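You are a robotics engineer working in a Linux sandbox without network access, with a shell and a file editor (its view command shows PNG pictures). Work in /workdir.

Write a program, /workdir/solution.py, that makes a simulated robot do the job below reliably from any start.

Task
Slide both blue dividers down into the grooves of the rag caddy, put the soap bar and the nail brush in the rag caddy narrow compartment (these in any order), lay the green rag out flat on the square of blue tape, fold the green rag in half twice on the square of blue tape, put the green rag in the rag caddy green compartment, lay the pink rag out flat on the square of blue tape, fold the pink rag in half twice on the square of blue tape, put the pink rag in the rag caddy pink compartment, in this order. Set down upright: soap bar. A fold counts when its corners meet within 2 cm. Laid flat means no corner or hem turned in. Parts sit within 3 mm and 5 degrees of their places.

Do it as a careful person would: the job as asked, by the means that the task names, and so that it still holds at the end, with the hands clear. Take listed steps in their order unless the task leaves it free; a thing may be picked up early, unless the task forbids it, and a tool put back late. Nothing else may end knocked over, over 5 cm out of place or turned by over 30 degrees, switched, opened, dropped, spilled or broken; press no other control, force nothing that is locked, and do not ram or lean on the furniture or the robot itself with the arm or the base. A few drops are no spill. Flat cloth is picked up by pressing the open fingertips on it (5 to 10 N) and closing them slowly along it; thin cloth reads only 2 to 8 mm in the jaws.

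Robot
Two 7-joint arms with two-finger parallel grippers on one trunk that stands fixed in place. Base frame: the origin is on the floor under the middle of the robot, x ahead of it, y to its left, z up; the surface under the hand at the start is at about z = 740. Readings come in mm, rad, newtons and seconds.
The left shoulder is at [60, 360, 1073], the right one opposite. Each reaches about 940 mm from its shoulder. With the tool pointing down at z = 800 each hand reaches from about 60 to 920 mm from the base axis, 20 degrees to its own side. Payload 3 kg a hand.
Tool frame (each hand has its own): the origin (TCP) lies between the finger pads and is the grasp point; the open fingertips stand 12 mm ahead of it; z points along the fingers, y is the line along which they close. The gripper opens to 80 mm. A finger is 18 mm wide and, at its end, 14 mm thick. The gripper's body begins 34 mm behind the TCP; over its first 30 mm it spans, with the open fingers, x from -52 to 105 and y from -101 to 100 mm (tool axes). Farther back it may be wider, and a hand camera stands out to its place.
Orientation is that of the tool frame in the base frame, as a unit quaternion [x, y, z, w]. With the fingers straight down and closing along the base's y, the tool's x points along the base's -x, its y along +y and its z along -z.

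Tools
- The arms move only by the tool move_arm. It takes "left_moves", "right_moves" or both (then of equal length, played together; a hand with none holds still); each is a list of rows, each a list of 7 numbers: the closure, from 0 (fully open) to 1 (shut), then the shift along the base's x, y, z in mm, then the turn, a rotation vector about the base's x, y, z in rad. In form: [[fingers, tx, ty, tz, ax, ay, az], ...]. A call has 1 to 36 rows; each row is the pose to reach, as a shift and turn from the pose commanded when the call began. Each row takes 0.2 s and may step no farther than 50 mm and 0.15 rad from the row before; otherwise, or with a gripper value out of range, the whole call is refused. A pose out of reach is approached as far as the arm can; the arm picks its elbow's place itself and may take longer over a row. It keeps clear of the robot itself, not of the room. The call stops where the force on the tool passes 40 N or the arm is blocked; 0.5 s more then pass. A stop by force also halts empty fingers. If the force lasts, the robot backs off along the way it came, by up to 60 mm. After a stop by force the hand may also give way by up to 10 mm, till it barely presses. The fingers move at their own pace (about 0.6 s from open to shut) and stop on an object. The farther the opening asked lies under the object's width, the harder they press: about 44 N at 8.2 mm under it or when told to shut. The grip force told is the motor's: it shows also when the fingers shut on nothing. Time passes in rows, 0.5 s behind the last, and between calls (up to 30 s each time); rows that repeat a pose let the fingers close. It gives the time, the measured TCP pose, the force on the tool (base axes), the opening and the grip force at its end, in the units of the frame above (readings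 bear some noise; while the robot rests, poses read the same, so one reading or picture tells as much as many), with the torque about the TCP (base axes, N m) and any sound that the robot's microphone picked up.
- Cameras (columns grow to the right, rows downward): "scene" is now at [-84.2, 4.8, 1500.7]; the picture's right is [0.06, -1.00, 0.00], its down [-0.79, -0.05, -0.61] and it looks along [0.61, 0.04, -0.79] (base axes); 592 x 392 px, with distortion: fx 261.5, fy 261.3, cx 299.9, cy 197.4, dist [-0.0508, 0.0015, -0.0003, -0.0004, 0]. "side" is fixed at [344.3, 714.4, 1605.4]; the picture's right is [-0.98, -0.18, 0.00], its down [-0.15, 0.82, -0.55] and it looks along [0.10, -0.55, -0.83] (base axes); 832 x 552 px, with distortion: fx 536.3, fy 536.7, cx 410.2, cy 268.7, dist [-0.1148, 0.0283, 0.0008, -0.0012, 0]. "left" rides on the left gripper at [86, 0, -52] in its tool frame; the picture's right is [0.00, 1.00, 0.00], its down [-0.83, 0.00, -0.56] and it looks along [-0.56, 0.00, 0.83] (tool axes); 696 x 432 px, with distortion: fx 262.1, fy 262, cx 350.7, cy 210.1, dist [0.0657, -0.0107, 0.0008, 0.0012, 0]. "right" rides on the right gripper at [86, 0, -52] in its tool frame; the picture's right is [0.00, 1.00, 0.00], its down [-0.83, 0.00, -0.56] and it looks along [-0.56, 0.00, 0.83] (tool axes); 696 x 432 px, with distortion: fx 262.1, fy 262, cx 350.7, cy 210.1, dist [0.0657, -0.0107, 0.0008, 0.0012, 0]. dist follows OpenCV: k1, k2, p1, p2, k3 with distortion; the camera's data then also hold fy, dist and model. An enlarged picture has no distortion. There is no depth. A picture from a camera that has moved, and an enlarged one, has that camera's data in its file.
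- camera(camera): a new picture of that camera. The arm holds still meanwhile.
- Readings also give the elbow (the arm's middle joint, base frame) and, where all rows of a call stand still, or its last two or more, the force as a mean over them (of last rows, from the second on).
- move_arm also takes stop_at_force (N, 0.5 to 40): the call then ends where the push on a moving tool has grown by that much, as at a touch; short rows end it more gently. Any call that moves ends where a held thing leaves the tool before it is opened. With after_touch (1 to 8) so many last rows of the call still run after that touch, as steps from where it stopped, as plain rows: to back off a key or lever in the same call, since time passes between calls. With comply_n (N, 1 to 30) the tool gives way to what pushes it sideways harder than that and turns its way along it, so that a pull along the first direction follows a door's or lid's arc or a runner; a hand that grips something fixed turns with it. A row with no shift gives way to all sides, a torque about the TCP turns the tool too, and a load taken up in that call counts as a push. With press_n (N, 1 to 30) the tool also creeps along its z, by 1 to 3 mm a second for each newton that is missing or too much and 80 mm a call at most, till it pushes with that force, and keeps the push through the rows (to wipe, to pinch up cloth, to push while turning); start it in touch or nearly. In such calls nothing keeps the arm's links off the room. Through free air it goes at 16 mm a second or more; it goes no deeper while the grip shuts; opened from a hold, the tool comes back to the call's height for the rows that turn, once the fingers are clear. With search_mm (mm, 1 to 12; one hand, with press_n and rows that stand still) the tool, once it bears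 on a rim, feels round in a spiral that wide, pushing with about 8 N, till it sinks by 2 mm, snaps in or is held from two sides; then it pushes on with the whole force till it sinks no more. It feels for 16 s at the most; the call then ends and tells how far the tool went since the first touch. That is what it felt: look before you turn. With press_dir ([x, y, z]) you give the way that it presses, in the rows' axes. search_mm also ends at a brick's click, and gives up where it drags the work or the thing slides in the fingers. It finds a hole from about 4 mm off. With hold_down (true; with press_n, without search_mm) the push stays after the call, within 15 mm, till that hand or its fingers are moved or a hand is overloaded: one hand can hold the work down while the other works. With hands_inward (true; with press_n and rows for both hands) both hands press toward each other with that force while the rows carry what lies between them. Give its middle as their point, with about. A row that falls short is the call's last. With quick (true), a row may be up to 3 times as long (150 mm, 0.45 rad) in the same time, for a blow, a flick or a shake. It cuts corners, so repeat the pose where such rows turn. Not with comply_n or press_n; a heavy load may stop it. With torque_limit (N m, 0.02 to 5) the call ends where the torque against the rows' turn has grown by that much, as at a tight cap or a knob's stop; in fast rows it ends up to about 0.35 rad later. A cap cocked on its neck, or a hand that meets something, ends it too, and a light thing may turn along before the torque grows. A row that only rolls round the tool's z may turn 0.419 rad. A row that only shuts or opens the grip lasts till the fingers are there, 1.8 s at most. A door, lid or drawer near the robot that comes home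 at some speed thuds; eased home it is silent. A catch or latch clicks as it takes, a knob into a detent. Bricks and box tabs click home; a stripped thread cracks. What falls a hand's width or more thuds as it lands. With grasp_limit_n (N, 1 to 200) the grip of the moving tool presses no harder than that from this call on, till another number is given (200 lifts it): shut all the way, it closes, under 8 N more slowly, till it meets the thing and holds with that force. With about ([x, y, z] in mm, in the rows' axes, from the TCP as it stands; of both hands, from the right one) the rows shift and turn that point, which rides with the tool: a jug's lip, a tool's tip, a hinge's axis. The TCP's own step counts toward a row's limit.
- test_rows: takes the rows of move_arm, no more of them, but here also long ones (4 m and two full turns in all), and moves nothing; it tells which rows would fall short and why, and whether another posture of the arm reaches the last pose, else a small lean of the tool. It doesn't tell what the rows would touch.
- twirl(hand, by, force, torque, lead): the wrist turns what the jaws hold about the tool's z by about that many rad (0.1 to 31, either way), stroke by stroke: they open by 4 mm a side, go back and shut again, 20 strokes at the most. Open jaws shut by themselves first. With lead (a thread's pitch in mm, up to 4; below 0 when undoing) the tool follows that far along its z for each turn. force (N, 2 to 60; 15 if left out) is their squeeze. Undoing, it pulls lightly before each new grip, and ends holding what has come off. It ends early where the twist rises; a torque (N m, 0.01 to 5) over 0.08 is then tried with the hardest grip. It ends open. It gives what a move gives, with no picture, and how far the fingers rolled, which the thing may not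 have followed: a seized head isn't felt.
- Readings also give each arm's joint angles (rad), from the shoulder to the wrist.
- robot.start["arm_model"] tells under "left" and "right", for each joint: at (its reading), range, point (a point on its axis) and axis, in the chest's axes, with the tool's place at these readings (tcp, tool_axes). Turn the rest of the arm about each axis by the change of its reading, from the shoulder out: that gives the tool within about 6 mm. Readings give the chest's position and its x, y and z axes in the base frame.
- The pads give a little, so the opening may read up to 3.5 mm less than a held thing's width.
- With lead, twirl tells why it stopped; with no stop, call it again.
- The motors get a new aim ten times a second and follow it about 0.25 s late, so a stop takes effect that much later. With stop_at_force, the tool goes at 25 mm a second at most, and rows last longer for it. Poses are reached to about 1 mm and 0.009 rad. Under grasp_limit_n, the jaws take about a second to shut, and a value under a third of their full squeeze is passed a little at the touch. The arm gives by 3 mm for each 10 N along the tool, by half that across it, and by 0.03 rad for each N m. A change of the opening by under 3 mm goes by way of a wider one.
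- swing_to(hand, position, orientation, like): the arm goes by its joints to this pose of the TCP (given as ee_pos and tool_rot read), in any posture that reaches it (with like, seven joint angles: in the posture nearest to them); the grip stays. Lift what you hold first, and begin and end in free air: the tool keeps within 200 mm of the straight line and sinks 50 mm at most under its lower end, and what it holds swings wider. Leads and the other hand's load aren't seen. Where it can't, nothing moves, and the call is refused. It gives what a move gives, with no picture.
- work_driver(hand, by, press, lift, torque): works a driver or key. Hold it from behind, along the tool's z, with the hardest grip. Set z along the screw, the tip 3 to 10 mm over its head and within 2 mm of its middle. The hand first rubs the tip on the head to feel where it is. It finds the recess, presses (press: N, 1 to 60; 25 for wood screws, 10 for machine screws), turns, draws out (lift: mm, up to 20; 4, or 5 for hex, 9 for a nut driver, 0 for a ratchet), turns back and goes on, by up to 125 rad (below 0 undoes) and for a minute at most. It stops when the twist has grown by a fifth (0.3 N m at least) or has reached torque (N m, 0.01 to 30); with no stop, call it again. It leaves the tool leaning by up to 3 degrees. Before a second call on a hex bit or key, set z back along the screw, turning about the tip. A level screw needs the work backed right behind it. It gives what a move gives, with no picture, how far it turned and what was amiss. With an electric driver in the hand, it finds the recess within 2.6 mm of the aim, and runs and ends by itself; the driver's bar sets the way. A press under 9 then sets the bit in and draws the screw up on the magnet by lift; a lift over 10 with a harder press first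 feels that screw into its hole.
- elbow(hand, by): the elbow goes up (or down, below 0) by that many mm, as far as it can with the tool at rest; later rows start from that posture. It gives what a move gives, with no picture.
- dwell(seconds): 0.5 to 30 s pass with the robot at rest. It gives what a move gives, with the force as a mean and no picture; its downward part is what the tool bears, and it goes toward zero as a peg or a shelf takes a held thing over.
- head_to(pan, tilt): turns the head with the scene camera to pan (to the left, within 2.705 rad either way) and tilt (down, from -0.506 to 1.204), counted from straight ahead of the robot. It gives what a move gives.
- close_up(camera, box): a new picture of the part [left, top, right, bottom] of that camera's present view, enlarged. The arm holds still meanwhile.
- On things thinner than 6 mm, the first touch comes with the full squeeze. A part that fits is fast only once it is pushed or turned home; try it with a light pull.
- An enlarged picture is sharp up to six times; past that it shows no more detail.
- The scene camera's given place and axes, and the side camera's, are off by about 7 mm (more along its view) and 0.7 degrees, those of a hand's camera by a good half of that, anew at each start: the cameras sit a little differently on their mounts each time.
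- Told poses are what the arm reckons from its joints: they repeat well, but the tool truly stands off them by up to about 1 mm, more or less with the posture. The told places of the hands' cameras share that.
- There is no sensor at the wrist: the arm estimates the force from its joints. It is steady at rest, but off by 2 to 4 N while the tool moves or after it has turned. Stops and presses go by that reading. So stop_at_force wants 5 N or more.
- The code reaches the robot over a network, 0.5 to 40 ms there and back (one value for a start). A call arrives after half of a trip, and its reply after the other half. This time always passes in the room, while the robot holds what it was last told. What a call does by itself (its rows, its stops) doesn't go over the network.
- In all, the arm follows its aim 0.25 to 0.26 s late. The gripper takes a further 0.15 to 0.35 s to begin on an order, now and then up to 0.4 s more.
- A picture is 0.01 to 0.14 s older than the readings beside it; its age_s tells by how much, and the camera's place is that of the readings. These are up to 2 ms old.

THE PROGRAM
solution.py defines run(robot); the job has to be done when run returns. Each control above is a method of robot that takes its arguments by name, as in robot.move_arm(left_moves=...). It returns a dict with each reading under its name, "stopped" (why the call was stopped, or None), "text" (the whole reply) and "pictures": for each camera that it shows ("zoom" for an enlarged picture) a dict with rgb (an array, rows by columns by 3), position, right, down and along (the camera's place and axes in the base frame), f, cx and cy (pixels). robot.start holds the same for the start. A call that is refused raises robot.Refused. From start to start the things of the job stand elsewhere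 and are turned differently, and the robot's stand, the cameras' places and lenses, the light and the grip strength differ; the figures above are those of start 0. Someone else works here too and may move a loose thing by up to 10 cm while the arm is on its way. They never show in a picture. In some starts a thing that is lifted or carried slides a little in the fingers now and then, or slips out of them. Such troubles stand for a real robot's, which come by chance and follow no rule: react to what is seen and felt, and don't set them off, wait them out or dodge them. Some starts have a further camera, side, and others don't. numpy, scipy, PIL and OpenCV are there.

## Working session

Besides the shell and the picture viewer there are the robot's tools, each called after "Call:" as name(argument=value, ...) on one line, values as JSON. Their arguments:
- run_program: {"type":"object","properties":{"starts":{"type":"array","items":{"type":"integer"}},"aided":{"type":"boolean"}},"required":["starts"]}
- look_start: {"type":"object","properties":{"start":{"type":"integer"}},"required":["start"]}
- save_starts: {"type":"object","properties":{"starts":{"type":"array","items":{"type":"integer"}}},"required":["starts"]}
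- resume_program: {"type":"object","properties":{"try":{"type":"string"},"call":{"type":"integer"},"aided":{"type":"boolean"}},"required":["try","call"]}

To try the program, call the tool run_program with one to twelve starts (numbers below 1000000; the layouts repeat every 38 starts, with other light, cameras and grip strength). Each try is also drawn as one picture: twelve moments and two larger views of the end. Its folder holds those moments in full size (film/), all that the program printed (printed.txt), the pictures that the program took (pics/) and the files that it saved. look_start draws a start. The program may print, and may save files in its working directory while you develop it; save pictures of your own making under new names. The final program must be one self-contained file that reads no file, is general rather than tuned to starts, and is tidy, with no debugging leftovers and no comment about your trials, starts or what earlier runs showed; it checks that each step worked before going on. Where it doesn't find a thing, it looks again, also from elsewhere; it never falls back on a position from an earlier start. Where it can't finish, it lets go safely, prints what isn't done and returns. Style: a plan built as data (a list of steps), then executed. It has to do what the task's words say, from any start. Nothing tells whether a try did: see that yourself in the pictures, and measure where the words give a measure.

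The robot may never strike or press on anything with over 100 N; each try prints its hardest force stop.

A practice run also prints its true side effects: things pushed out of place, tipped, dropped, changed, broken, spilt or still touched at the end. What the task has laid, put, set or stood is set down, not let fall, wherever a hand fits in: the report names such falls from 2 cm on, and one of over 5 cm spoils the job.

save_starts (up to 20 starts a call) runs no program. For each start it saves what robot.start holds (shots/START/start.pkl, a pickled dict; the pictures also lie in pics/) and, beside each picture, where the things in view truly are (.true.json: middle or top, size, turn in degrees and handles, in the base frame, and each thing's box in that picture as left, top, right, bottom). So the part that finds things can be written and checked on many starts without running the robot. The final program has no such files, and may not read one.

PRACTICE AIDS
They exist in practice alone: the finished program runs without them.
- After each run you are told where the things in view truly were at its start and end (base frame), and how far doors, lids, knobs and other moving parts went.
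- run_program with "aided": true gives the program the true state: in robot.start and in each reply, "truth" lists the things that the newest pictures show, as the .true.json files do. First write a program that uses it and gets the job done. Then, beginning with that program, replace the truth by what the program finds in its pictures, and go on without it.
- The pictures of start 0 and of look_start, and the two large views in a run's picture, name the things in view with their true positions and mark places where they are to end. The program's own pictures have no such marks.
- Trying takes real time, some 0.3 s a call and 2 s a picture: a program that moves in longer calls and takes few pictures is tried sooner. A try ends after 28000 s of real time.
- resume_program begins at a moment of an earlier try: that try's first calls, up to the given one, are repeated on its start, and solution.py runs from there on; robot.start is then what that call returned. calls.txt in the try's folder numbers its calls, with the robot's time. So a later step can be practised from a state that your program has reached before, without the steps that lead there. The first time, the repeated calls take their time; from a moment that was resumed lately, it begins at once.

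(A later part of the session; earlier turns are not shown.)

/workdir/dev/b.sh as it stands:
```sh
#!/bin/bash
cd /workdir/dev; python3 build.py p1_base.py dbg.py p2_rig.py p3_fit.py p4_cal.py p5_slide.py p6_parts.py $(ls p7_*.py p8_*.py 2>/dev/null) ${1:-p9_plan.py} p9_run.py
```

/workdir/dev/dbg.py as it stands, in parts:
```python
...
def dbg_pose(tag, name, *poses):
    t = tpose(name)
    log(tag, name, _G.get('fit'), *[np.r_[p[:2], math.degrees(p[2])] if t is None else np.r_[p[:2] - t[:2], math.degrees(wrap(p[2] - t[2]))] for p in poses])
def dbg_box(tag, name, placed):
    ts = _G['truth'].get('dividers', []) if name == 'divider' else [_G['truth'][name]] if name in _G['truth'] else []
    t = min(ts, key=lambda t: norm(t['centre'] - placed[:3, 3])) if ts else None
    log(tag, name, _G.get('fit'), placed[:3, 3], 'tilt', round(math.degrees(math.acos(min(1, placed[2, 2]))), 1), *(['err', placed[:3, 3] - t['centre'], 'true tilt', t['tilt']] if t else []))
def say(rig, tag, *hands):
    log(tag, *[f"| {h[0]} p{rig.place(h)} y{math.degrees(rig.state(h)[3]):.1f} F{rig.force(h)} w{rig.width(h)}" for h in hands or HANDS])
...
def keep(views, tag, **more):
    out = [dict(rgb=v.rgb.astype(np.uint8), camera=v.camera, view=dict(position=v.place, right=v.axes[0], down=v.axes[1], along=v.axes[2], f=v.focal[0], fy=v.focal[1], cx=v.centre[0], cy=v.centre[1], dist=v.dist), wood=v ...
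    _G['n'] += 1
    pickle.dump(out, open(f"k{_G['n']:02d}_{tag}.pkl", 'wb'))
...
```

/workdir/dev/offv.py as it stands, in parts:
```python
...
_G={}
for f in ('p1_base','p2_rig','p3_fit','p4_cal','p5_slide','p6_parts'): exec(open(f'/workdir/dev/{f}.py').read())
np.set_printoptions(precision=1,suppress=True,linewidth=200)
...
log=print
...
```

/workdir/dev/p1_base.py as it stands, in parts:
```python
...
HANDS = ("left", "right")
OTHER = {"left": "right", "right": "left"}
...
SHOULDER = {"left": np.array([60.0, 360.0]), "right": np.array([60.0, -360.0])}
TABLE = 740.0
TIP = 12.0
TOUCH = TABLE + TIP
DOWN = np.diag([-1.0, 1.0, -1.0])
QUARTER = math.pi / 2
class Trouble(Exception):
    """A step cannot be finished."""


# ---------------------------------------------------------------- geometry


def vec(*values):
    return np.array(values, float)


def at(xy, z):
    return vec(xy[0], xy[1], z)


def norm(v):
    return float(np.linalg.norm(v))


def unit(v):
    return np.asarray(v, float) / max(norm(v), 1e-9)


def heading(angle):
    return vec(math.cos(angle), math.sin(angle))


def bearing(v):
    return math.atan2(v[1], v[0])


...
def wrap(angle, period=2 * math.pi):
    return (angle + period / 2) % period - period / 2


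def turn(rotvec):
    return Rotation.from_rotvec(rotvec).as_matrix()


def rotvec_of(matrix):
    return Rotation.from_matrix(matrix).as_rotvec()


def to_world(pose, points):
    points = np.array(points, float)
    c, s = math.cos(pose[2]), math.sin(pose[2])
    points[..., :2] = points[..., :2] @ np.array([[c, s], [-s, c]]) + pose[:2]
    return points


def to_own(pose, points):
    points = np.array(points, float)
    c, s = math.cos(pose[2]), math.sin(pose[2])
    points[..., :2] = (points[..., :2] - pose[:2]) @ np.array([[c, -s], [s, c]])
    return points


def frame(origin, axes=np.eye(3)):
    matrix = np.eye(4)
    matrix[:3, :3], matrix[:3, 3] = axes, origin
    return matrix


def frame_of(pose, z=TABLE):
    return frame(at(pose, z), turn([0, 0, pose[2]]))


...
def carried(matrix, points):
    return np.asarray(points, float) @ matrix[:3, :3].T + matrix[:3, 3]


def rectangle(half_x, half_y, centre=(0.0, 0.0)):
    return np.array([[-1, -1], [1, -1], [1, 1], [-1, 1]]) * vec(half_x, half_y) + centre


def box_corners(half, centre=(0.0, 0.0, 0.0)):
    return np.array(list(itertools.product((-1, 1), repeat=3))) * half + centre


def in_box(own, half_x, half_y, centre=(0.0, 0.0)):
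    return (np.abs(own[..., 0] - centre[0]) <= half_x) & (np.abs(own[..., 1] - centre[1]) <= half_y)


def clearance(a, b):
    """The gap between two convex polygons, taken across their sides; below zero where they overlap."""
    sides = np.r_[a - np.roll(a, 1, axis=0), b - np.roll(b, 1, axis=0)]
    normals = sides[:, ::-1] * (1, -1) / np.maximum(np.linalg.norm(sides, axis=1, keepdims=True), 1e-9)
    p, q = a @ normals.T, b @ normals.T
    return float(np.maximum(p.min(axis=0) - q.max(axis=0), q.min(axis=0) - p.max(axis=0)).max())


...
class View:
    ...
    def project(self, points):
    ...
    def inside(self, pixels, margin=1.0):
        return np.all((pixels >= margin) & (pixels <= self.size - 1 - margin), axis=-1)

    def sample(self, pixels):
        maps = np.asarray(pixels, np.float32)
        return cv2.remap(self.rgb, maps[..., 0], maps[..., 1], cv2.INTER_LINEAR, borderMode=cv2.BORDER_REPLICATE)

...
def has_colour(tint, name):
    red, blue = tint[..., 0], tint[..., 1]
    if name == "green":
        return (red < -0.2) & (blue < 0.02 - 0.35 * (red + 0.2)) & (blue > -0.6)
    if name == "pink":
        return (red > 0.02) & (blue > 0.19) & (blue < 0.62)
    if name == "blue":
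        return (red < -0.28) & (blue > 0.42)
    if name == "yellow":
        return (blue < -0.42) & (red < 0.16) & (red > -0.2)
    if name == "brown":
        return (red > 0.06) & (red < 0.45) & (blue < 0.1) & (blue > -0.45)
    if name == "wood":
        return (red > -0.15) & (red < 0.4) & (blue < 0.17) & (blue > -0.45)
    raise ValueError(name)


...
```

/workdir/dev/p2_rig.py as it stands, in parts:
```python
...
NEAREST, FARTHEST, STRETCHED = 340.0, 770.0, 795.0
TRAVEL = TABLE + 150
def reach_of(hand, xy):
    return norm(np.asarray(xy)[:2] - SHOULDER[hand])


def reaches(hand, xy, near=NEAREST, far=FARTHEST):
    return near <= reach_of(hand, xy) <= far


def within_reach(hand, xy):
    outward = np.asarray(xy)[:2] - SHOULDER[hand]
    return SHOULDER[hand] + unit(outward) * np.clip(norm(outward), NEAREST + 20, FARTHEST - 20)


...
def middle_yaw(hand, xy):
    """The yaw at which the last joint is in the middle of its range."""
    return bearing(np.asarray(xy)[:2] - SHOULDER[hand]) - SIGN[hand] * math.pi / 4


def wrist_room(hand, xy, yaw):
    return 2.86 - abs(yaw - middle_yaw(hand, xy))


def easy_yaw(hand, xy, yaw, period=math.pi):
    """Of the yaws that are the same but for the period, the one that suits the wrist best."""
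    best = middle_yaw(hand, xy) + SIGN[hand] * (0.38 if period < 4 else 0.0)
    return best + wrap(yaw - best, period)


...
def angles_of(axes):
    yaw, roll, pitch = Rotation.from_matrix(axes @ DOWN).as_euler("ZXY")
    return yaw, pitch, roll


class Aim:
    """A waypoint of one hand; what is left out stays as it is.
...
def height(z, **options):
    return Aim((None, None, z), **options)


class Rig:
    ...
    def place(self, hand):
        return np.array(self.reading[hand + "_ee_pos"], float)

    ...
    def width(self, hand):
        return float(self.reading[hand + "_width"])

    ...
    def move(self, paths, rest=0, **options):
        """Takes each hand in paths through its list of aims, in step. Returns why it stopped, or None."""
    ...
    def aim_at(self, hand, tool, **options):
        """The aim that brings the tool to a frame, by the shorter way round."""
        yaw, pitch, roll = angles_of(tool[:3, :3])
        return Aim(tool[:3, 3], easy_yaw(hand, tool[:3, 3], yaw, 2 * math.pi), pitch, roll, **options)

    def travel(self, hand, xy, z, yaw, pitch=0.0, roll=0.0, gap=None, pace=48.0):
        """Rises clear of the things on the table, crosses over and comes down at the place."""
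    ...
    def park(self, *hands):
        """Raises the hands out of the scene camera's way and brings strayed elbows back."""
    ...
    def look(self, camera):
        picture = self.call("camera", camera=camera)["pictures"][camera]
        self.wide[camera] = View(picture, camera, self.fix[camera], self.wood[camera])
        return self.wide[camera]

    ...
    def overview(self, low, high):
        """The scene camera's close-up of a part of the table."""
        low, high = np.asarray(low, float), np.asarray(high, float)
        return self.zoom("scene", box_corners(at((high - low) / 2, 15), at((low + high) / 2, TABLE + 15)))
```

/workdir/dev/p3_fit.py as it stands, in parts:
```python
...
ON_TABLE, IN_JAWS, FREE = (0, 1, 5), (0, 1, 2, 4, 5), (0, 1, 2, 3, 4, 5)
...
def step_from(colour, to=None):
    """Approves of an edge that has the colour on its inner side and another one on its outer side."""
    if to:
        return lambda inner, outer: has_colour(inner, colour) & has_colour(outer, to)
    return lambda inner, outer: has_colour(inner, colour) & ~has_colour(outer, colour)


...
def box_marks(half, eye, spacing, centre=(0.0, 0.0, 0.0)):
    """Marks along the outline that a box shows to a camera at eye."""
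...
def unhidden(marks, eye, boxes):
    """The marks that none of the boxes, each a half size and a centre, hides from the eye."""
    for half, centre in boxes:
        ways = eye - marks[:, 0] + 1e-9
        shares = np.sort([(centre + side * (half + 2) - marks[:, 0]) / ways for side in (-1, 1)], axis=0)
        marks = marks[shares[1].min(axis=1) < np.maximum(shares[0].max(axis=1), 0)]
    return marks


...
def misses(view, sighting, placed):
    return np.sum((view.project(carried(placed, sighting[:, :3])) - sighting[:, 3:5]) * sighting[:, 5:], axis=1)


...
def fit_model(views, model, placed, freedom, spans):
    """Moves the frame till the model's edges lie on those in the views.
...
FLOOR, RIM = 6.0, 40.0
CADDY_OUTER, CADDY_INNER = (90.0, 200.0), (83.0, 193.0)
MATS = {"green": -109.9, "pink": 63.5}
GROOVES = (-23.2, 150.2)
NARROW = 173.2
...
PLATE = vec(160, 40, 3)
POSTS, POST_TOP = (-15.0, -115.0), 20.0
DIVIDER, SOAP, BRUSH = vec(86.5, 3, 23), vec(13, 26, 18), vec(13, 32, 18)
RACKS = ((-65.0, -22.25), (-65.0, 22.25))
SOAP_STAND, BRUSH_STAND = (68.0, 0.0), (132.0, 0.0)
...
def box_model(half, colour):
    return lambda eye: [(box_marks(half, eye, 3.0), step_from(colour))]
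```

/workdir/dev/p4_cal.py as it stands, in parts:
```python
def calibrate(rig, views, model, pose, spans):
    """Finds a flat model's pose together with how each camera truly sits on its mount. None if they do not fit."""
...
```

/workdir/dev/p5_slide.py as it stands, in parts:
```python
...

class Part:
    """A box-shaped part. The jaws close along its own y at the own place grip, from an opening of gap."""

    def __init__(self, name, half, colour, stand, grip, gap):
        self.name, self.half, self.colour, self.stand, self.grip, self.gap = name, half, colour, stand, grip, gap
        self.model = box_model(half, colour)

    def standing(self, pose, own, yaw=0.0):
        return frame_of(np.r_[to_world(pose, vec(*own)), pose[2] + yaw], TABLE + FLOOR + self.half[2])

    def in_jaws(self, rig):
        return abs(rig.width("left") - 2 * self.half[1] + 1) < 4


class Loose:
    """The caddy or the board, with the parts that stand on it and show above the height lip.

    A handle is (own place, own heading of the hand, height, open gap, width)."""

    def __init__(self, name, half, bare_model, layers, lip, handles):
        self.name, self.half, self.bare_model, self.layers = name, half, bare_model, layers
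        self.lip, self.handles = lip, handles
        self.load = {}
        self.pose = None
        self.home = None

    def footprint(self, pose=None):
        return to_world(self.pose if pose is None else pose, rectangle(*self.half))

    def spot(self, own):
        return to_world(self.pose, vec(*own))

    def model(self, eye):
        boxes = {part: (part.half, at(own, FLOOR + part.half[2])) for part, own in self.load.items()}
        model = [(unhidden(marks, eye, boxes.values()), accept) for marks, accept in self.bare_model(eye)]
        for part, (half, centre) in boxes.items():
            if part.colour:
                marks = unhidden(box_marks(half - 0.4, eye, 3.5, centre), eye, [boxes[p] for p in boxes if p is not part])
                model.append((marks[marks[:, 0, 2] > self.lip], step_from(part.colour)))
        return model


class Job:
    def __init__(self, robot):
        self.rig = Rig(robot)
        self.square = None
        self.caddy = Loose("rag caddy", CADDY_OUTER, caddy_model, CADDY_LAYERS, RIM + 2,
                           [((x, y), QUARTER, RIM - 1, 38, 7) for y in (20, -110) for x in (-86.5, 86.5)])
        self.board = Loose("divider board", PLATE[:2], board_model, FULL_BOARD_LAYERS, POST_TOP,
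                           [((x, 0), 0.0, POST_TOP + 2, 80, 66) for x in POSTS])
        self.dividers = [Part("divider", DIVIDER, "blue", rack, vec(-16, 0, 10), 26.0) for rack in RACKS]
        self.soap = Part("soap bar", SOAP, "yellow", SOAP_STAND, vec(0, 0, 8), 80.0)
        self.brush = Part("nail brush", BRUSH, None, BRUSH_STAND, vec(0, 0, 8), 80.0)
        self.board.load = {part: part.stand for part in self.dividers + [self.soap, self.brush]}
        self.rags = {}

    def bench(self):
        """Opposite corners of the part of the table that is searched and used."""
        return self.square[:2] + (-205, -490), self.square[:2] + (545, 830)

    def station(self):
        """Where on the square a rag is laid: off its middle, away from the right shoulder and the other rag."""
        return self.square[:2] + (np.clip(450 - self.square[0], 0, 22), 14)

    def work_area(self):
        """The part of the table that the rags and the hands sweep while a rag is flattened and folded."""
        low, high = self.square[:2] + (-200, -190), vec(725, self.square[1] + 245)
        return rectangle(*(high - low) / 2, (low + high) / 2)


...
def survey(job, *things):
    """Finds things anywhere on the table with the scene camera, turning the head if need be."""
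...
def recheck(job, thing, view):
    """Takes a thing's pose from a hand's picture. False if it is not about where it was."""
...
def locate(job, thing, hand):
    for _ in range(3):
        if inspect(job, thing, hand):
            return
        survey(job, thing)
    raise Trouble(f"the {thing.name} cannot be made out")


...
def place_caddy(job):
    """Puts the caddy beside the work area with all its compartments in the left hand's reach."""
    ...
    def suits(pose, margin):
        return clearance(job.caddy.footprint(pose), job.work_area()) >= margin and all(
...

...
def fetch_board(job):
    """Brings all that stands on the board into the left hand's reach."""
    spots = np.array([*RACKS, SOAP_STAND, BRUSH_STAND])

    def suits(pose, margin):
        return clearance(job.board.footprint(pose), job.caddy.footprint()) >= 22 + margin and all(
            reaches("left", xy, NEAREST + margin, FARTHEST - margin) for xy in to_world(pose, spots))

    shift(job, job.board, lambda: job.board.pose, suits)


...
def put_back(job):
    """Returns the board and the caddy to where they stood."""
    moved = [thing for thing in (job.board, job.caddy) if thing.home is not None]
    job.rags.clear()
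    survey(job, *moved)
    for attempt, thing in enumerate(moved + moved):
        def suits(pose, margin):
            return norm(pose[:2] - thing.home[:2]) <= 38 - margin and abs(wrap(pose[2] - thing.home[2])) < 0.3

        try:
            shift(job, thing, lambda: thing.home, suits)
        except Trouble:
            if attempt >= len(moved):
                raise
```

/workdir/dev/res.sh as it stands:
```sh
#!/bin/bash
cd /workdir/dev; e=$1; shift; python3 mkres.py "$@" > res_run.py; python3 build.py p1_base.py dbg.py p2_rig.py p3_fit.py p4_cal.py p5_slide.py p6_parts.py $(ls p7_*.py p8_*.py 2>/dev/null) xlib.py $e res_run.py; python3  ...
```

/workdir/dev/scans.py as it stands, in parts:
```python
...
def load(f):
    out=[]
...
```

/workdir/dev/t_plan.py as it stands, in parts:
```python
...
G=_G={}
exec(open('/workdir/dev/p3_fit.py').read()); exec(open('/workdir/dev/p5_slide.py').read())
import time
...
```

View /tmp/m.png

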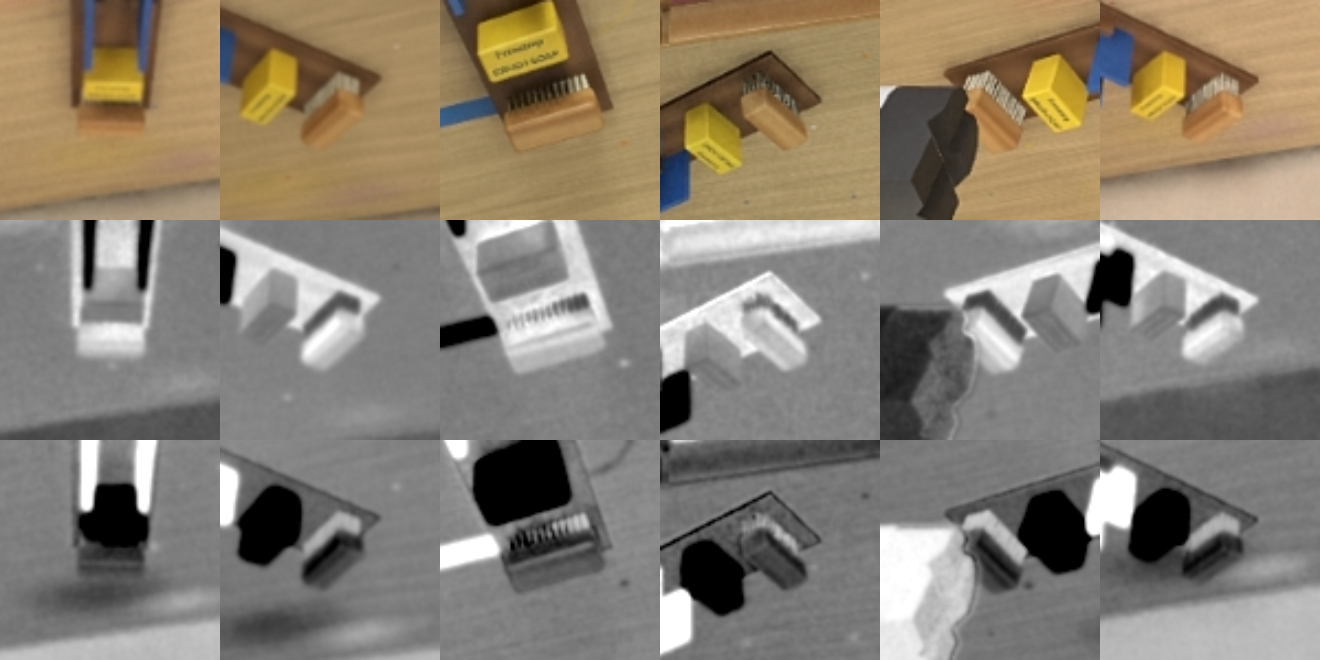

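```bash
cd /workdir/dev; python3 - <<'E'
import re
s=open('p1_base.py').read()
s=s.replace('''    if name == "wood":
        return (red > -0.15)''','''    if name == "bristly":
        pale = (red < -0.04) & (red > -0.25) & (blue > 0.08) & (blue < 0.4)
        return pale | has_colour(tint, "brown") & (blue < -0.03)
    if name == "wood":
        return (red > -0.15)''')
s=s.replace('''    """A step cannot be finished."""
''','''    """A step cannot be finished."""


class Dropped(Exception):
    """A hand has missed or lost what it was to hold."""
''')
s=s.replace('''def in_box(own''','''def lattice(*axes):
    """All points whose coordinates are taken from the axes."""
    return np.stack(np.meshgrid(*axes, indexing="ij"), -1).reshape(-1, len(axes)).astype(float)


def meets_box(eye, ways, half):
    """At which share of each way from the eye it enters a box that lies round the origin; infinite if it passes by."""
    first, second = (-half - eye) / (ways + 1e-9), (half - eye) / (ways + 1e-9)
    enters, leaves = np.minimum(first, second).max(axis=-1), np.maximum(first, second).min(axis=-1)
    return np.where((enters <= leaves) & (leaves > 0), enters, np.inf)


def in_box(own''')
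s=s.replace("np.array(list(itertools.product((-1, 1), repeat=3))) * half + centre","lattice((-1, 1), (-1, 1), (-1, 1)) * half + centre")
open('p1_base.py','w').write(s)

s=open('p3_fit.py').read()
s=s.replace('''        ways = eye - marks[:, 0] + 1e-9
        shares = np.sort([(centre + side * (half + 2) - marks[:, 0]) / ways for side in (-1, 1)], axis=0)
        marks = marks[shares[1].min(axis=1) < np.maximum(shares[0].max(axis=1), 0)]
''','''        marks = marks[meets_box(eye - centre, marks[:, 0] - eye, half + 2) > 1]
''')
open('p3_fit.py','w').write(s)

s=open('p5_slide.py').read()
a=s.index('class Part:'); b=s.index('class Job:')
s=s[:a]+'''class Part:
    """A box-shaped part. The jaws close along its own y at the own place grip, from an opening of gap."""

    def __init__(self, name, half, colour, stand, grip, gap):
        self.name, self.half, self.colour, self.stand, self.grip, self.gap = name, half, colour, stand, grip, gap
        self.last_seen = None

    def standing(self, pose, own, yaw=0.0):
        """Its frame when it stands at an own place of the caddy or the board, end for end if that suits the wrist."""
        xy = to_world(pose, vec(*own))
        return frame_of(np.r_[xy, easy_yaw("left", xy, pose[2] + yaw)], TABLE + FLOOR + self.half[2])


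class Loose:
    """The caddy or the board, with the parts that stand on it and show above the height lip.

    A handle is (own place, own heading of the hand, height, open gap, width). The load gives each part's own box."""

    def __init__(self, name, half, bare_model, layers, lip, handles):
        self.name, self.half, self.bare_model, self.layers = name, half, bare_model, layers
        self.lip, self.handles = lip, handles
        self.load = {}
        self.pose = None
        self.home = None

    def add(self, part, own, crosswise=False):
        self.load[part] = (part.half[[1, 0, 2]] if crosswise else part.half, at(own, FLOOR + part.half[2]))

    def footprint(self, pose=None):
        return to_world(self.pose if pose is None else pose, rectangle(*self.half))

    def spot(self, own):
        return to_world(self.pose, vec(*own))

    def model(self, eye):
        model = [(unhidden(marks, eye, self.load.values()), accept) for marks, accept in self.bare_model(eye)]
        for part, (half, centre) in self.load.items():
            if part.half is not BRUSH:
                others = [box for other, box in self.load.items() if other is not part]
                marks = unhidden(box_marks(half - 0.4, eye, 3.5, centre), eye, others)
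                model.append((marks[marks[:, 0, 2] > self.lip], step_from(part.colour)))
        return model


'''+s[b:]
s=s.replace("QUARTER, RIM - 1, 38, 7)","QUARTER, RIM + 1, 26, 7)")
s=s.replace('BRUSH, None, BRUSH_STAND','BRUSH, "bristly", BRUSH_STAND')
s=s.replace('''        self.board.load = {part: part.stand for part in self.dividers + [self.soap, self.brush]}
''','''        for part in self.dividers + [self.soap, self.brush]:
            self.board.add(part, part.stand)
''')
s=s.replace('''    spots = np.array([*RACKS, SOAP_STAND, BRUSH_STAND])
''','''    spots = np.array([part.stand for part in job.board.load])
''')
s=s.replace("""    moved = [thing for thing in (job.board, job.caddy) if thing.home is not None]
    job.rags.clear()
    survey(job, *moved)
""","""    moved = [thing for thing in (job.board, job.caddy) if thing.home is not None]
    survey(job, job.board, job.caddy)
""")
open('p5_slide.py','w').write(s)
E
cat > p6_parts.py <<'E'


# ---------------------------------------------------------------- the dividers, the soap and the brush


class Hold:
    """A part in a hand; within is the part's frame as seen from the tool."""

    def __init__(self, rig, hand, part, within):
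        self.rig, self.hand, self.part, self.within = rig, hand, part, within
        self.width = rig.width(hand)

    def placed(self):
        return self.rig.tool(self.hand) @ self.within

    def aim(self, goal, above=0.0, **options):
        return self.rig.aim_at(self.hand, frame((0, 0, above)) @ goal @ np.linalg.inv(self.within), **options)

    def go(self, *aims, **options):
        """Moves the hand and makes sure that it still holds the part. Returns why it stopped, or None."""
        stopped = self.rig.go(self.hand, *aims, **options)
        self.part.last_seen = self.placed()[:2, 3]
        if self.rig.width(self.hand) < self.width - 3:
            raise Dropped
        return stopped

    def lift(self, z=TABLE + 112):
        here = self.rig.place(self.hand)[2]
        self.go(height(here + 18, pace=9), height(max(z, here + 18), pace=30))

    def release(self, room):
        rig, hand = self.rig, self.hand
        rig.go(hand, Aim(gap=min(self.width + room, 80)))
        back = rig.tool(hand)[:3, 2]
        rig.go(hand, Aim(rig.place(hand) - 45 * back, pace=20), Aim(rig.place(hand) - 95 * back), rest=1)


def seize(rig, hand, part, placed, tool, gap):
    """Brings the open hand to the tool frame and closes it on the part. Gives the hold, or None if it misses."""
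    within, way = np.linalg.inv(tool) @ placed, tool[:3, 2]
    x, y, z, yaw, pitch, roll, _ = rig.aim_at(hand, frame(tool[:3, 3] - 55 * way, tool[:3, :3])).values
    rig.travel(hand, vec(x, y), z, yaw, pitch, roll, gap)
    rig.go(hand, Aim(tool[:3, 3], yaw, pitch, roll, pace=10), stop_at_force=10)
    short = (tool[:3, 3] - rig.place(hand)) @ way
    if short < 7:
        rig.go(hand, Aim(gap=0))
        say(rig, f'seize {part.name} short {short:.1f}', hand)  #D
        if abs(rig.width(hand) + 1 - 2 * np.abs(within[1, :3]) @ part.half) < 4:
            return Hold(rig, hand, part, frame((0, 0, short)) @ within)
        rig.go(hand, Aim(gap=gap))
    log('   missed', round(short, 1))  #D
    rig.go(hand, Aim((x, y, z), pace=25), height(max(z, TRAVEL)))
    return None


def learn_caddy(job):
    """Measures the caddy from both sides, which also shows how the left camera sits."""
    rig, caddy = job.rig, job.caddy
    rig.park("right")
    for _ in range(3):
        locate(job, caddy, "left")
        views = []
        for groove, turned in ((GROOVES[0], False), (GROOVES[0], True), (MATS["pink"] + 40, True), (GROOVES[1], False)):
            xy = caddy.spot((0, groove))
            yaw = easy_yaw("left", xy, caddy.pose[2])
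            if turned:
                yaw = max(yaw + vec(-math.pi, -2.4, math.pi, 2.4), key=lambda a: min(wrist_room("left", xy, a), 0.3))
            rig.go("left", Aim(at(xy, TABLE + 120), yaw, 0, 0, 80), rest=1)
            views.append(rig.look("left"))
        pose = calibrate(rig, views, caddy_model, caddy.pose, (5.0, 2.0))
        if pose is not None:
            caddy.pose = pose
            dbg_pose('learnt', caddy.name, pose)  #D
            return
    raise Trouble("the caddy cannot be measured")


def take_part(job, part):
    """Takes a part from its place on the board or, if it is not there, from wherever it lies."""
    rig, board = job.rig, job.board
    for _ in range(2 if part in board.load else 0):
        locate(job, board, "left")
        if not reaches("left", board.spot(part.stand), NEAREST - 20, STRETCHED):
            fetch_board(job)
        placed = part.standing(board.pose, part.stand)
        part.last_seen = placed[:2, 3]
        dbg_box('on board', part.name, placed)  #D
        hold = seize(rig, "left", part, placed, placed @ frame(part.grip, DOWN), part.gap)
        if hold:
            del board.load[part]
            dbg_drop(job, hold)  #D
            return hold
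    board.load.pop(part, None)
    return recover(job, part)


def look_past(job, hold):
    """Looks past the held part at the caddy, and follows the caddy if it has been moved. Returns the view."""
    rig = job.rig
    view = rig.look("left")
    if not recheck(job, job.caddy, view):
        own = np.linalg.inv(frame_of(job.caddy.pose)) @ hold.placed()
        survey(job, job.caddy)
        place_caddy(job, hands=("right",))
        for above in (60, 0):
            hold.go(hold.aim(frame_of(job.caddy.pose) @ own, above), rest=1)
        view = rig.look("left")
        recheck(job, job.caddy, view)
    return view


def see_in_jaws(hold, view):
    """Measures how a divider now sits in the jaws."""
    tool, model = hold.rig.tool("left"), box_model(DIVIDER - (0, 0.15, 0.5), "blue")
    fits = [fit_model([view], model, tool @ frame((0, 0, 0), turn([0, tilt, 0])) @ hold.within, IN_JAWS, (12, 5, 2, 1))
            for tilt in (0, -0.2, 0.2)]
    fit = max(fits, key=lambda fit: fit.support * (fit.doubt < 12))
    if fit.doubt < 12:
        hold.within = np.linalg.inv(tool) @ fit.frame
    dbg_box(f'in jaws doubt {fit.doubt:.2f} {[round(f.support) for f in fits]} {hold.within[:3, 3]} {np.degrees(rotvec_of(DOWN @ hold.within[:3, :3]))}', 'divider', fit.frame)  #D


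def thread_divider(hold, goal):
    """Dips one end into its groove and swings the other one in, each with a sweep across the rim to find it."""
    corner = DIVIDER * (-1, 0, -1)

    def aim(along, across, depth, tilt, twist, rows):
        pivot = frame(corner + (along, across, RIM - FLOOR - depth), turn([0, -tilt, twist]))
        return hold.aim(goal @ pivot @ frame(-corner), rows=rows)

    for _ in range(2):
        hold.go(aim(0.5, 0, -2.5, 0.06, 0, 2), rest=1)
    hold.go(aim(0.5, 0, 4, 0.06, 0, 3), aim(0.5, 1.8, 4, 0.06, 0, 2), aim(0.5, -1.8, 4, 0.06, 0, 4),
            aim(0.5, 0, 4, 0.06, 0, 2), aim(-1.8, 0, 6, 0.06, 0, 3), aim(-1.8, 0, 7, 0.016, 0, 4),
            aim(-1.8, 0, 7, 0.016, 0.02, 3), aim(-1.8, 0, 7, 0.016, -0.02, 6), aim(-1.3, 0, 7, 0.008, 0, 3))


def insert_divider(job, hold, groove):
    """Lowers the held divider into its grooves. False if it keeps bearing on the rim."""
    rig, part = job.rig, hold.part
    hold.lift()
    for _ in range(4):
        for above in (72, 46):
            hold.go(hold.aim(part.standing(job.caddy.pose, (0, groove)) @ frame((6, 0, 0)), above, pace=40), rest=1)
            see_in_jaws(hold, look_past(job, hold))
        goal = part.standing(job.caddy.pose, (0, groove))
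        thread_divider(hold, goal)
        here = rig.place("left")[2]
        if not hold.go(height(here - 8, pace=1.5), stop_at_force=7):
            hold.go(height(here - RIM + FLOOR + 5, pace=4), stop_at_force=12)
        say(rig, f'inserted short {hold.placed()[2, 3] - goal[2, 3]:.1f}', 'left')  #D
        if hold.placed()[2, 3] - goal[2, 3] < 8:
            return True
        hold.go(height(here + 35, pace=8))
    return False


def divider_misfit(job, part, groove):
    """How far the divider's higher end stands above its seat; None if it is not in the grooves."""
    rig, caddy = job.rig, job.caddy

    def top_edges(eye):
        marks = box_marks(part.half, eye, 3.0)
        return [(marks[marks[:, 0, 2] > part.half[2] - 1], step_from("blue"))]

    for _ in range(3):
        aside = caddy.spot((0, groove - 70))
        rig.travel("left", aside, TABLE + 135, easy_yaw("left", aside, caddy.pose[2]), gap=80)
        view = rig.look("left")
        if recheck(job, caddy, view):
            fit = fit_model([view], top_edges, part.standing(caddy.pose, (0, groove)), (2, 4), (14, 4, 2))
            dbg_box(f'seated doubt {fit.doubt:.2f}', part.name, fit.frame)  #D
            misfit = carried(fit.frame, DIVIDER * [[-1, 0, -1], [1, 0, -1]])[:, 2].max() - TABLE - FLOOR
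            return misfit if fit.doubt < 3 and misfit < 28 else None
        locate(job, caddy, "left")
    return None


def press_divider(job, groove):
    rig = job.rig
    for x in (0, -50, 50):
        xy = job.caddy.spot((x, groove))
        rig.travel("left", xy, TABLE + 95, easy_yaw("left", xy, job.caddy.pose[2] + QUARTER), gap=0)
        rig.go("left", height(TOUCH + FLOOR + 2 * DIVIDER[2] - 3, pace=4), stop_at_force=12)
        rig.go("left", height(TABLE + 95))


def seat_divider(job, hold, groove):
    """Slides the held divider down to its seat. False if it does not get there."""
    if not insert_divider(job, hold, groove):
        return False
    hold.release(20)
    for _ in range(3):
        misfit = divider_misfit(job, hold.part, groove)
        log('misfit', misfit)  #D
        if misfit is None:
            break
        if misfit < 1.8:
            job.caddy.add(hold.part, (0, groove))
            return True
        press_divider(job, groove)
    return False


def lower_into_narrow(job, hold, x):
    """Stands the held part in the narrow compartment and lets go. False if it keeps bearing on the rim."""
    hold.lift()
    for miss in (0, 0, 5, -5):
        hold.go(hold.aim(hold.part.standing(job.caddy.pose, (x, NARROW), QUARTER), 62, pace=40), rest=1)
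        look_past(job, hold)
        goal = hold.part.standing(job.caddy.pose, (x, NARROW + miss), QUARTER)
        hold.go(hold.aim(goal, 58))
        hold.go(hold.aim(goal, -1.0, pace=4), stop_at_force=7)
        say(job.rig, f'set short {hold.placed()[2, 3] - goal[2, 3]:.1f}', 'left')  #D
        if hold.placed()[2, 3] - goal[2, 3] < 14:
            hold.release(6)
            return True
    return False


def stand_brush(job, hold, x):
    """Sets the brush in the narrow compartment and pushes it to the end, which leaves room for the soap."""
    if not lower_into_narrow(job, hold, x):
        return False
    rig, caddy = job.rig, job.caddy
    behind, rest = BRUSH[1] + 14, 2 - CADDY_INNER[0] + BRUSH[1]
    start, end = caddy.spot((x + behind + 12, NARROW)), caddy.spot((rest + behind, NARROW))
    rig.travel("left", start, TABLE + 75, easy_yaw("left", start, caddy.pose[2] + QUARTER), gap=0)
    if not rig.go("left", height(TABLE + 32, pace=10), stop_at_force=8):
        rig.go("left", Aim(at(end, TABLE + 32), pace=4), stop_at_force=8)
        rig.go("left", Aim(at((rig.place("left")[:2] * 3 + start) / 4, TABLE + 34)))
    rig.go("left", height(TABLE + 75, pace=20), height(TABLE + 125), rest=1)
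    caddy.add(hold.part, (rest, NARROW), crosswise=True)
    return True


def print_on(view, placed):
    """The share of dark print on the soap's top face, if the view shows that face as yellow."""
    if unit(view.place - placed[:3, 3]) @ placed[:3, 2] < 0.35:
        return 0.0
    face = carried(placed, lattice(np.arange(-7, 7.1, 0.7), np.arange(-19, 19.1, 0.7), SOAP[2:]))
    tint = view.tint(view.sample(view.project(face)[None]))
    if has_colour(tint, "yellow").mean() < 0.6:
        return 0.0
    return float(np.mean(tint[..., 2] < np.percentile(tint[..., 2], 90) - 0.2))


def stand_soap(job, hold, x):
    """Sets the soap in the narrow compartment. False unless it then stands there with its label up."""
    if not lower_into_narrow(job, hold, x):
        return False
    rig, caddy = job.rig, job.caddy
    xy = caddy.spot((x, NARROW))
    yaw = easy_yaw("left", xy, caddy.pose[2] + QUARTER)
    rig.travel("left", xy + 70 * heading(yaw), TABLE + 120, yaw, 0.2, gap=80)
    view = rig.look("left")
    shares = [print_on(view, hold.part.standing(caddy.pose, (x, NARROW + dy), QUARTER)) for dy in (-5, 0, 5)]
    log('label', np.round(shares, 2).tolist(), _G['truth'].get('soap bar')); keep([view], 'label')  #D
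    if max(shares) < 0.12:
        return False
    caddy.add(hold.part, (x, NARROW), crosswise=True)
    return True


def install(job, part, place_it, where):
    """Takes a part and places it, again and again if it slips or does not go in."""
    for _ in range(6):
        try:
            if place_it(job, take_part(job, part), where):
                return
        except Dropped:
            log('DROPPED', part.name)  #D
        empty_hands(job)
    raise Trouble(f"the {part.name} is not in its place")
E
cat > p6_recover.py <<'E'


# ---------------------------------------------------------------- a part that has slipped or is out of its place

Solid = collections.namedtuple("Solid", "frame half colour")
Grip = collections.namedtuple("Grip", "tool gap pitch")


def solids(job):
    """All that is known to be on the table, as boxes."""
    caddy, board, square = frame_of(job.caddy.pose), frame_of(job.board.pose), frame_of(job.square)
    boxes = [(caddy, (0, 0, 0), (*CADDY_OUTER, FLOOR - 3), None), (board, (0, 0, 0), (*PLATE[:2], FLOOR - 3), "dark"),
             (caddy, (0, GROOVES[0], 0), (83, 7, FLOOR - 3), "bristly"), (caddy, (0, 170, 0), (83, 27, FLOOR - 3), "bristly")]
    for side in (-1, 1):
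        boxes += [(caddy, (86.5 * side, 0, RIM / 2), (3.5, 200, RIM / 2), "bristly"),
                  (caddy, (0, 196.5 * side, RIM / 2), (90, 3.5, RIM / 2), "bristly"),
                  (square, (166 * side, 0, -3), (9, 190, 0.1), "blue"), (square, (0, 166 * side, -3), (190, 9, 0.1), "blue")]
        boxes += [(board, (x, y * side, POST_TOP / 2), (10, 3.5, POST_TOP / 2), "dark") for x in POSTS for y in (15, 29.5)]
    for placed, thing in ((caddy, job.caddy), (board, job.board)):
        boxes += [(placed, centre, half, part.colour) for part, (half, centre) in thing.load.items()]
    return [Solid(placed @ frame(centre), vec(*half), colour) for placed, centre, half, colour in boxes]


def evidence(job, part, view):
    """A half-size picture: 1 where the part's colour shows unexplained, 0 where the part may be hidden, else below 0."""
    tint = view.tint(cv2.GaussianBlur(view.rgb, (0, 0), 0.9)[::2, ::2])
    rays = view.rays(np.moveaxis(np.indices(tint.shape[:2])[::-1] * 2.0, 0, -1))
    alike, hiding, dark = np.zeros((3, *tint.shape[:2]), bool)
    for solid in solids(job):
        eye = carried(np.linalg.inv(solid.frame), view.place)
        covers = np.isfinite(meets_box(eye, rays @ solid.frame[:3, :3], solid.half + 4))
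        alike |= covers & (solid.colour == part.colour)
        hiding |= covers & (solid.half[2] > FLOOR)
        dark |= covers & (solid.colour == "dark")
    shown = has_colour(tint, part.colour)
    if part.half is BRUSH and dark.any():
        shown &= ~dark | (tint[..., 2] > np.percentile(tint[dark, 2], 30) + 0.4)
    return cv2.GaussianBlur(np.where(shown, 1.0 * ~alike, -0.6 * ~hiding), (0, 0), 1.2)


def evidence_at(view, picture, points):
    pixels = view.project(points)
    cells = np.clip(np.rint(pixels / 2).astype(int), 0, np.array(picture.shape[::-1]) - 1)
    return picture[cells[..., 1], cells[..., 0]] * view.inside(pixels)


def likeliest_spot(sights, centre, span):
    """Where most of the part's colour shows, with a slight bias toward the centre."""
    steps = np.arange(-span, span + 1, 4.0)
    points = lattice(centre[0] + steps, centre[1] + steps, (TABLE + 15,))
    shown = sum(evidence_at(view, picture, points).clip(0) for view, picture in sights)
    shown = ndimage.gaussian_filter(shown.reshape(len(steps), -1), 5).ravel()
    return points[np.argmax(shown / (1 + np.linalg.norm(points[:, :2] - centre, axis=1) / 300))]


def fit_outline(sights, half, spot, chance):
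    """The frame near the spot at which a box covers most evidence, and the mean evidence within its outlines."""
    steps = [h * ((2 * np.arange(n) + 1) / n - 1) for h, n in zip(half, np.clip(np.rint(half / 4), 1, 14).astype(int))]
    faces = [(k, side, lattice(*steps[:k], (side * half[k],), *steps[k + 1:])) for k in range(3) for side in (-1, 1)]
    own = np.concatenate([points for _, _, points in faces])
    areas = np.concatenate([np.tile(side * np.eye(3)[k] * 4 * half.prod() / half[k] / len(points), (len(points), 1))
                            for k, side, points in faces])

    def covered(centres, axes):
        points, normals = centres[:, None] + own @ axes.transpose(0, 2, 1), areas @ axes.transpose(0, 2, 1)
        total, area = -300 * len(sights) * np.maximum(TABLE - points[..., 2].min(axis=1), 0), 0
        for view, picture in sights:
            ways = view.place - points
            weights = np.maximum(np.sum(normals * ways, axis=2), 0) / np.linalg.norm(ways, axis=2)
            total, area = total + np.sum(weights * evidence_at(view, picture, points), axis=1), area + weights.sum(axis=1)
        return total, total / area

    best = (-np.inf, 0.0, None)
    for lying, yaw in itertools.product((0, 1, 2), np.arange(0, math.pi, math.pi / 5)):
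        centre, axes = at(spot, TABLE + 3 + half[lying]), turn([0, 0, yaw]) @ np.roll(np.eye(3), lying - 2, axis=1)
        for scatter in np.geomspace(14, 0.5, 22):
            tries = chance.normal(size=(40, 6)) * (chance.random((40, 6)) < 0.5) * scatter
            tries[0] = 0
            centres, turned = centre + tries[:, :3], axes @ turn(tries[:, 3:] / (np.sum(half) - half + 5))
            totals, means = covered(centres, turned)
            k = np.argmax(totals)
            centre, axes = centres[k], turned[k]
        best = max(best, (totals[k], means[k], frame(centre, axes)), key=lambda found: found[0])
    return best[2], best[1]


def find_part(job, part):
    """Looks for a part round where it was last and then all over the table. Gives its frame, or None."""
    rig = job.rig
    survey(job, job.caddy, job.board)
    wide = rig.overview(*job.bench())
    spots = [part.last_seen] + [likeliest_spot([(wide, evidence(job, part, wide))], part.last_seen, span) for span in (180, 420)]
    while spots:
        xy = within_reach("left", spots.pop(0))
        views = []
        for yaw in middle_yaw("left", xy) + vec(2.2, 0.75, -0.75, -2.2):
            rig.travel("left", xy - 15 * heading(yaw), TABLE + 145, yaw, gap=80)
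            views.append(rig.look("left"))
        sights = [(view, evidence(job, part, view)) for view in views]
        placed, strength = fit_outline(sights, part.half, likeliest_spot(sights, xy, 130), job.chance)
        dbg_found(part, placed, strength, sights)  #D
        if strength > 0.3 and (norm(within_reach("left", placed[:2, 3]) - xy) < 70 or not spots):
            part.last_seen = placed[:2, 3]
            sides = sorted((placed, placed @ frame((0, 0, 0), DOWN)), key=lambda side: side[2, 2])
            if part.half is not SOAP:
                return sides[1]
            shares = [np.sort([print_on(view, side) for view in views])[-1] for side in sides]
            log('   print', np.round(shares, 2).tolist())  #D
            return sides[int(shares[1] > max(shares[0], 0.12))]
        if strength > 0.3:
            spots[0] = placed[:2, 3]
    return None


def hand_points(gap):
    """Points on a gripper's fingers and on the front of its body, in the tool frame."""
    finger = lattice((-9, -3, 3, 9), (0, 0.35, 0.7, 1), (12, 6, 0, -8, -16, -26))
    finger[:, 1] = gap / 2 + finger[:, 1] * (14 + (TIP - finger[:, 2]) / 5)
    body = lattice(np.linspace(-36, 36, 7), np.linspace(-100, 100, 17), (-34,))
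    return np.r_[finger, finger * (1, -1, 1), body, lattice(np.linspace(45, 105, 5), (-15, 0, 15), (-36,))]


def room_round(points, boxes):
    gaps = [(np.abs(carried(np.linalg.inv(box.frame), points)) - box.half).max(axis=1).min() for box in boxes]
    return min(points[:, 2].min() - TABLE + 3, *gaps)


def best_grip(job, hand, part, placed, ways, alongs, pitches=(0.0,), suits=lambda tool, pitch: True):
    """The roomiest grip, or None. A way is the own axis along which the jaws close and that along which they come.

    The hand leans by one of the pitches and is set off toward its camera by one of the alongs, the earlier the better."""
    boxes, grips = solids(job), []
    for (closing, coming), flip, along, pitch in itertools.product(ways, (-1, 1), alongs, pitches):
        y, z = flip * placed[:3, closing], -math.copysign(1, placed[2, coming]) * placed[:3, coming]
        square = np.column_stack([np.cross(y, z), y, z])
        axes = square @ turn([0, pitch, 0])
        yaw, leaning, roll = angles_of(axes)
        if z[2] > -0.62 or abs(along) > part.half[3 - closing - coming] - 8 or not -0.8 < leaning < 0.95:
            continue
        reach = TIP * math.cos(pitch) + 9 * abs(math.sin(pitch))
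        for depth, spare in itertools.product((min(2 * part.half[coming] - 0.5, 24), 14), (22, 10)):
            tool = frame(placed[:3, 3] + square @ (along, 0, depth - reach - part.half[coming]), axes)
            xy, gap = tool[:2, 3], min(2 * part.half[closing] + spare, 80)
            if (wrist_room(hand, xy, easy_yaw(hand, xy, yaw, 2 * math.pi)) > 0.35 and suits(tool, pitch)
                    and reaches(hand, xy - 200 * axes[:2, 2], 300, STRETCHED)):
                room = room_round(carried(tool, hand_points(gap)), boxes)
                merit = (min(room, 2.5) + spare / 10 + depth / 10 - 4 * abs(roll) - abs(leaning) - 0.4 * alongs.index(along)
                         - 0.1 * abs(wrap(yaw - middle_yaw(hand, xy))))
                if room > 0.8:
                    grips.append((merit, Grip(tool, gap, pitch)))
    return max(grips, key=lambda grip: grip[0])[1] if grips else None


def open_spot(job):
    """A pose on the bare table at which both hands can get at a part."""
    others = [job.caddy.footprint(), job.board.footprint(), *job.rags.values()]

    def merit(pose):
        room = min(clearance(to_world(pose, rectangle(125, 110)), other) for other in others)
        strain = sum(max(abs(reach_of(hand, pose) - best) - 80, 0) for hand, best in zip(HANDS, (560, 600)))
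        return min(room, 30) - 0.4 * strain

    spots = lattice(np.arange(job.square[0] - 80, 720, 20), np.arange(-240, 260, 20))
    return max((np.r_[xy, bearing(xy - SHOULDER["left"]) - QUARTER] for xy in spots), key=merit)


def set_aside(job, hand, pitch=0.0):
    """Lowers what the hand holds to the bare table, with the hand at the pitch, and lets go. Gives the place."""
    rig, spot = job.rig, open_spot(job)
    rig.go(hand, height(rig.place(hand)[2] + 18, pace=9))
    rig.travel(hand, spot, TABLE + 110, easy_yaw(hand, spot, spot[2]), pitch, pace=35)
    rig.go(hand, height(TOUCH, pace=5), stop_at_force=6)
    rig.go(hand, Aim(gap=min(rig.width(hand) + 22, 80)))
    rig.go(hand, Aim(rig.place(hand) - 70 * rig.tool(hand)[:3, 2], pace=20), height(TRAVEL, pitch=0))
    return spot[:2]


def empty_hands(job):
    """Sets down any part that a hand still holds."""
    rig = job.rig
    for hand in HANDS:
        if rig.gap[hand] < 1 and rig.width(hand) > 3:
            if rig.gap[OTHER[hand]] < 1:
                rig.go(OTHER[hand], Aim(gap=80))
            rig.park(OTHER[hand])
            spot = set_aside(job, hand)
            for part in job.dividers + [job.soap, job.brush]:
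                part.last_seen = spot
    rig.move({hand: [Aim(gap=30), height(max(rig.place(hand)[2], TRAVEL), pace=25)] for hand in HANDS})


def hand_across(job, taken):
    """The right hand tilts a divider that it holds flat by its end, and the left one takes it by its edge."""
    rig, part = job.rig, taken.part
    taken.lift(TABLE + 170)
    taken.go(Aim((610, 0, TABLE + 230), math.pi, -0.45, 0, pace=30), Aim(roll=-0.9), rest=2)
    sides = [taken.placed() @ frame((0, 0, 0), np.diag([x, x * z, z])) for x in (-1, 1) for z in (-1, 1)]
    placed = max(sides, key=lambda side: side[0, 0] + side[2, 2])
    hold = seize(rig, "left", part, placed, placed @ frame((-32, 0, 10), DOWN), 50)
    if hold is None:
        raise Dropped
    taken.release(24)
    rig.park("right")
    hold.go(Aim(pitch=0, roll=0))
    return hold


def nudge(job, placed):
    """Drags a part that no grip fits round toward where there is more room."""
    rig, xy = job.rig, placed[:2, 3]
    goals = [job.caddy.spot((0, y)) for y in MATS.values()]
    if not in_box(to_own(job.caddy.pose, xy), *CADDY_INNER):
        goals = [open_spot(job)[:2]]
    way = unit(min(goals, key=lambda goal: norm(goal - xy)) - xy)
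    rig.travel("left", xy, TABLE + 100, easy_yaw("left", xy, bearing(way)), gap=0)
    rig.go("left", height(TOUCH, pace=5), stop_at_force=6)
    rig.go("left", Aim(at(xy + 35 * way, rig.place("left")[2] - 1.5), pace=5), stop_at_force=15)
    rig.go("left", height(TRAVEL, pace=25))


def feel_in_narrow(job, part):
    """Tries for a part in the narrow compartment, where wood hides it from the cameras."""
    x = np.clip(to_own(job.caddy.pose, part.last_seen)[0], -28, 28)
    for spot in sorted(np.arange(-28, 29, 7), key=lambda other: abs(other - x))[:5]:
        placed = part.standing(job.caddy.pose, (spot, NARROW), QUARTER)
        hold = seize(job.rig, "left", part, placed, placed @ frame(part.grip, DOWN), part.gap)
        if hold:
            return hold
    raise Trouble(f"the {part.name} is not in sight")


def recover(job, part):
    """Finds a part wherever it lies and turns it till the left hand holds it upright."""
    rig, flat = job.rig, part.half is DIVIDER
    every_way = list(itertools.permutations(range(3), 2))
    for attempt in range(9):
        placed = find_part(job, part)
        if placed is None:
            if flat or job.brush in job.caddy.load:
                raise Trouble(f"the {part.name} is not in sight")
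            return feel_in_narrow(job, part)
        hand, upright = "left", placed[2, 2] > (0.72 if flat else 0.9)
        if upright:
            grip = best_grip(job, hand, part, placed, [(1, 2)], (16, 0, 32, -16, 45) if flat else (0,))
        elif flat:
            hand = "right"
            grip = best_grip(job, hand, part, placed, [(2, 1)], (68,), (-0.45,))
        else:
            hinge = unit(np.cross(placed[:3, 2], (0, 0, 1))) if placed[2, 2] > -0.8 else placed[:3, 1]
            grip = best_grip(job, hand, part, placed, every_way[:4], (0,), (-0.45, 0.85),
                             lambda tool, pitch: tool[:3, 1] @ hinge * np.sign(pitch) < -0.8)
        plain = grip is None or attempt % 3 == 2
        if plain:
            hand = "left"
            grip = best_grip(job, hand, part, placed, [way for way in every_way if part.half[way[0]] < 35],
                             (0, 8, -8, 30, -30, 60, -60), (0.0, 0.35, -0.35))
        log('RECOVER', part.name, hand, 'upright', upright, 'plain', plain, grip and (np.round(angles_of(grip.tool[:3, :3]), 2).tolist(), grip.gap))  #D
        rig.park(OTHER[hand])
        hold = grip and seize(rig, hand, part, placed, grip.tool, grip.gap)
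        if hold is None:
            if plain:
                nudge(job, placed)
        elif plain or not (upright or flat):
            hold.lift()
            part.last_seen = set_aside(job, hand, grip.pitch if plain else 0.4 - grip.pitch)
        elif upright:
            if hold.within[0, 0] > 0:
                hold.within = hold.within @ frame((0, 0, 0), turn([0, 0, math.pi]))
            return hold
        else:
            return hand_across(job, hold)
    raise Trouble(f"the {part.name} cannot be taken up again")
E
python3 - <<'E'
s=open('/workdir/dev/p5_slide.py').read()
s=s.replace("        self.rags = {}\n","        self.rags = {}\n        self.chance = np.random.default_rng(0)\n")
open('/workdir/dev/p5_slide.py','w').write(s)
s=open('/workdir/dev/p6_parts.py').read()
s=s.replace('        place_caddy(job, hands=("right",))\n','')
open('/workdir/dev/p6_parts.py','w').write(s)
for f in ('b.sh','res.sh'):
    s=open('/workdir/dev/'+f).read().replace('p6_parts.py','p6_parts.py p6_recover.py'); open('/workdir/dev/'+f,'w').write(s)
s=open('/workdir/dev/offv.py').read().replace("'p6_parts')","'p6_parts','p6_recover')"); open('/workdir/dev/offv.py','w').write(s)
E
cat lint.py
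```

```text
import ast,builtins,symtable,sys
src=open('/workdir/solution.py').read(); top=symtable.symtable(src,'s','exec')
defined={s.get_name() for s in top.get_symbols() if s.is_assigned() or s.is_imported() or s.is_namespace()}|set(dir(builtins))
used=set()
def walk(t):
    for s in t.get_symbols():
        if s.is_referenced() and (s.is_global() or t is top):
            used.add(s.get_name())
            if s.get_name() not in defined: print('undefined',s.get_name(),'in',t.get_name())
    for c in t.get_children(): walk(c)
walk(top)
if '-u' in sys.argv: print('unused',sorted(defined-used-set(dir(builtins))))
```

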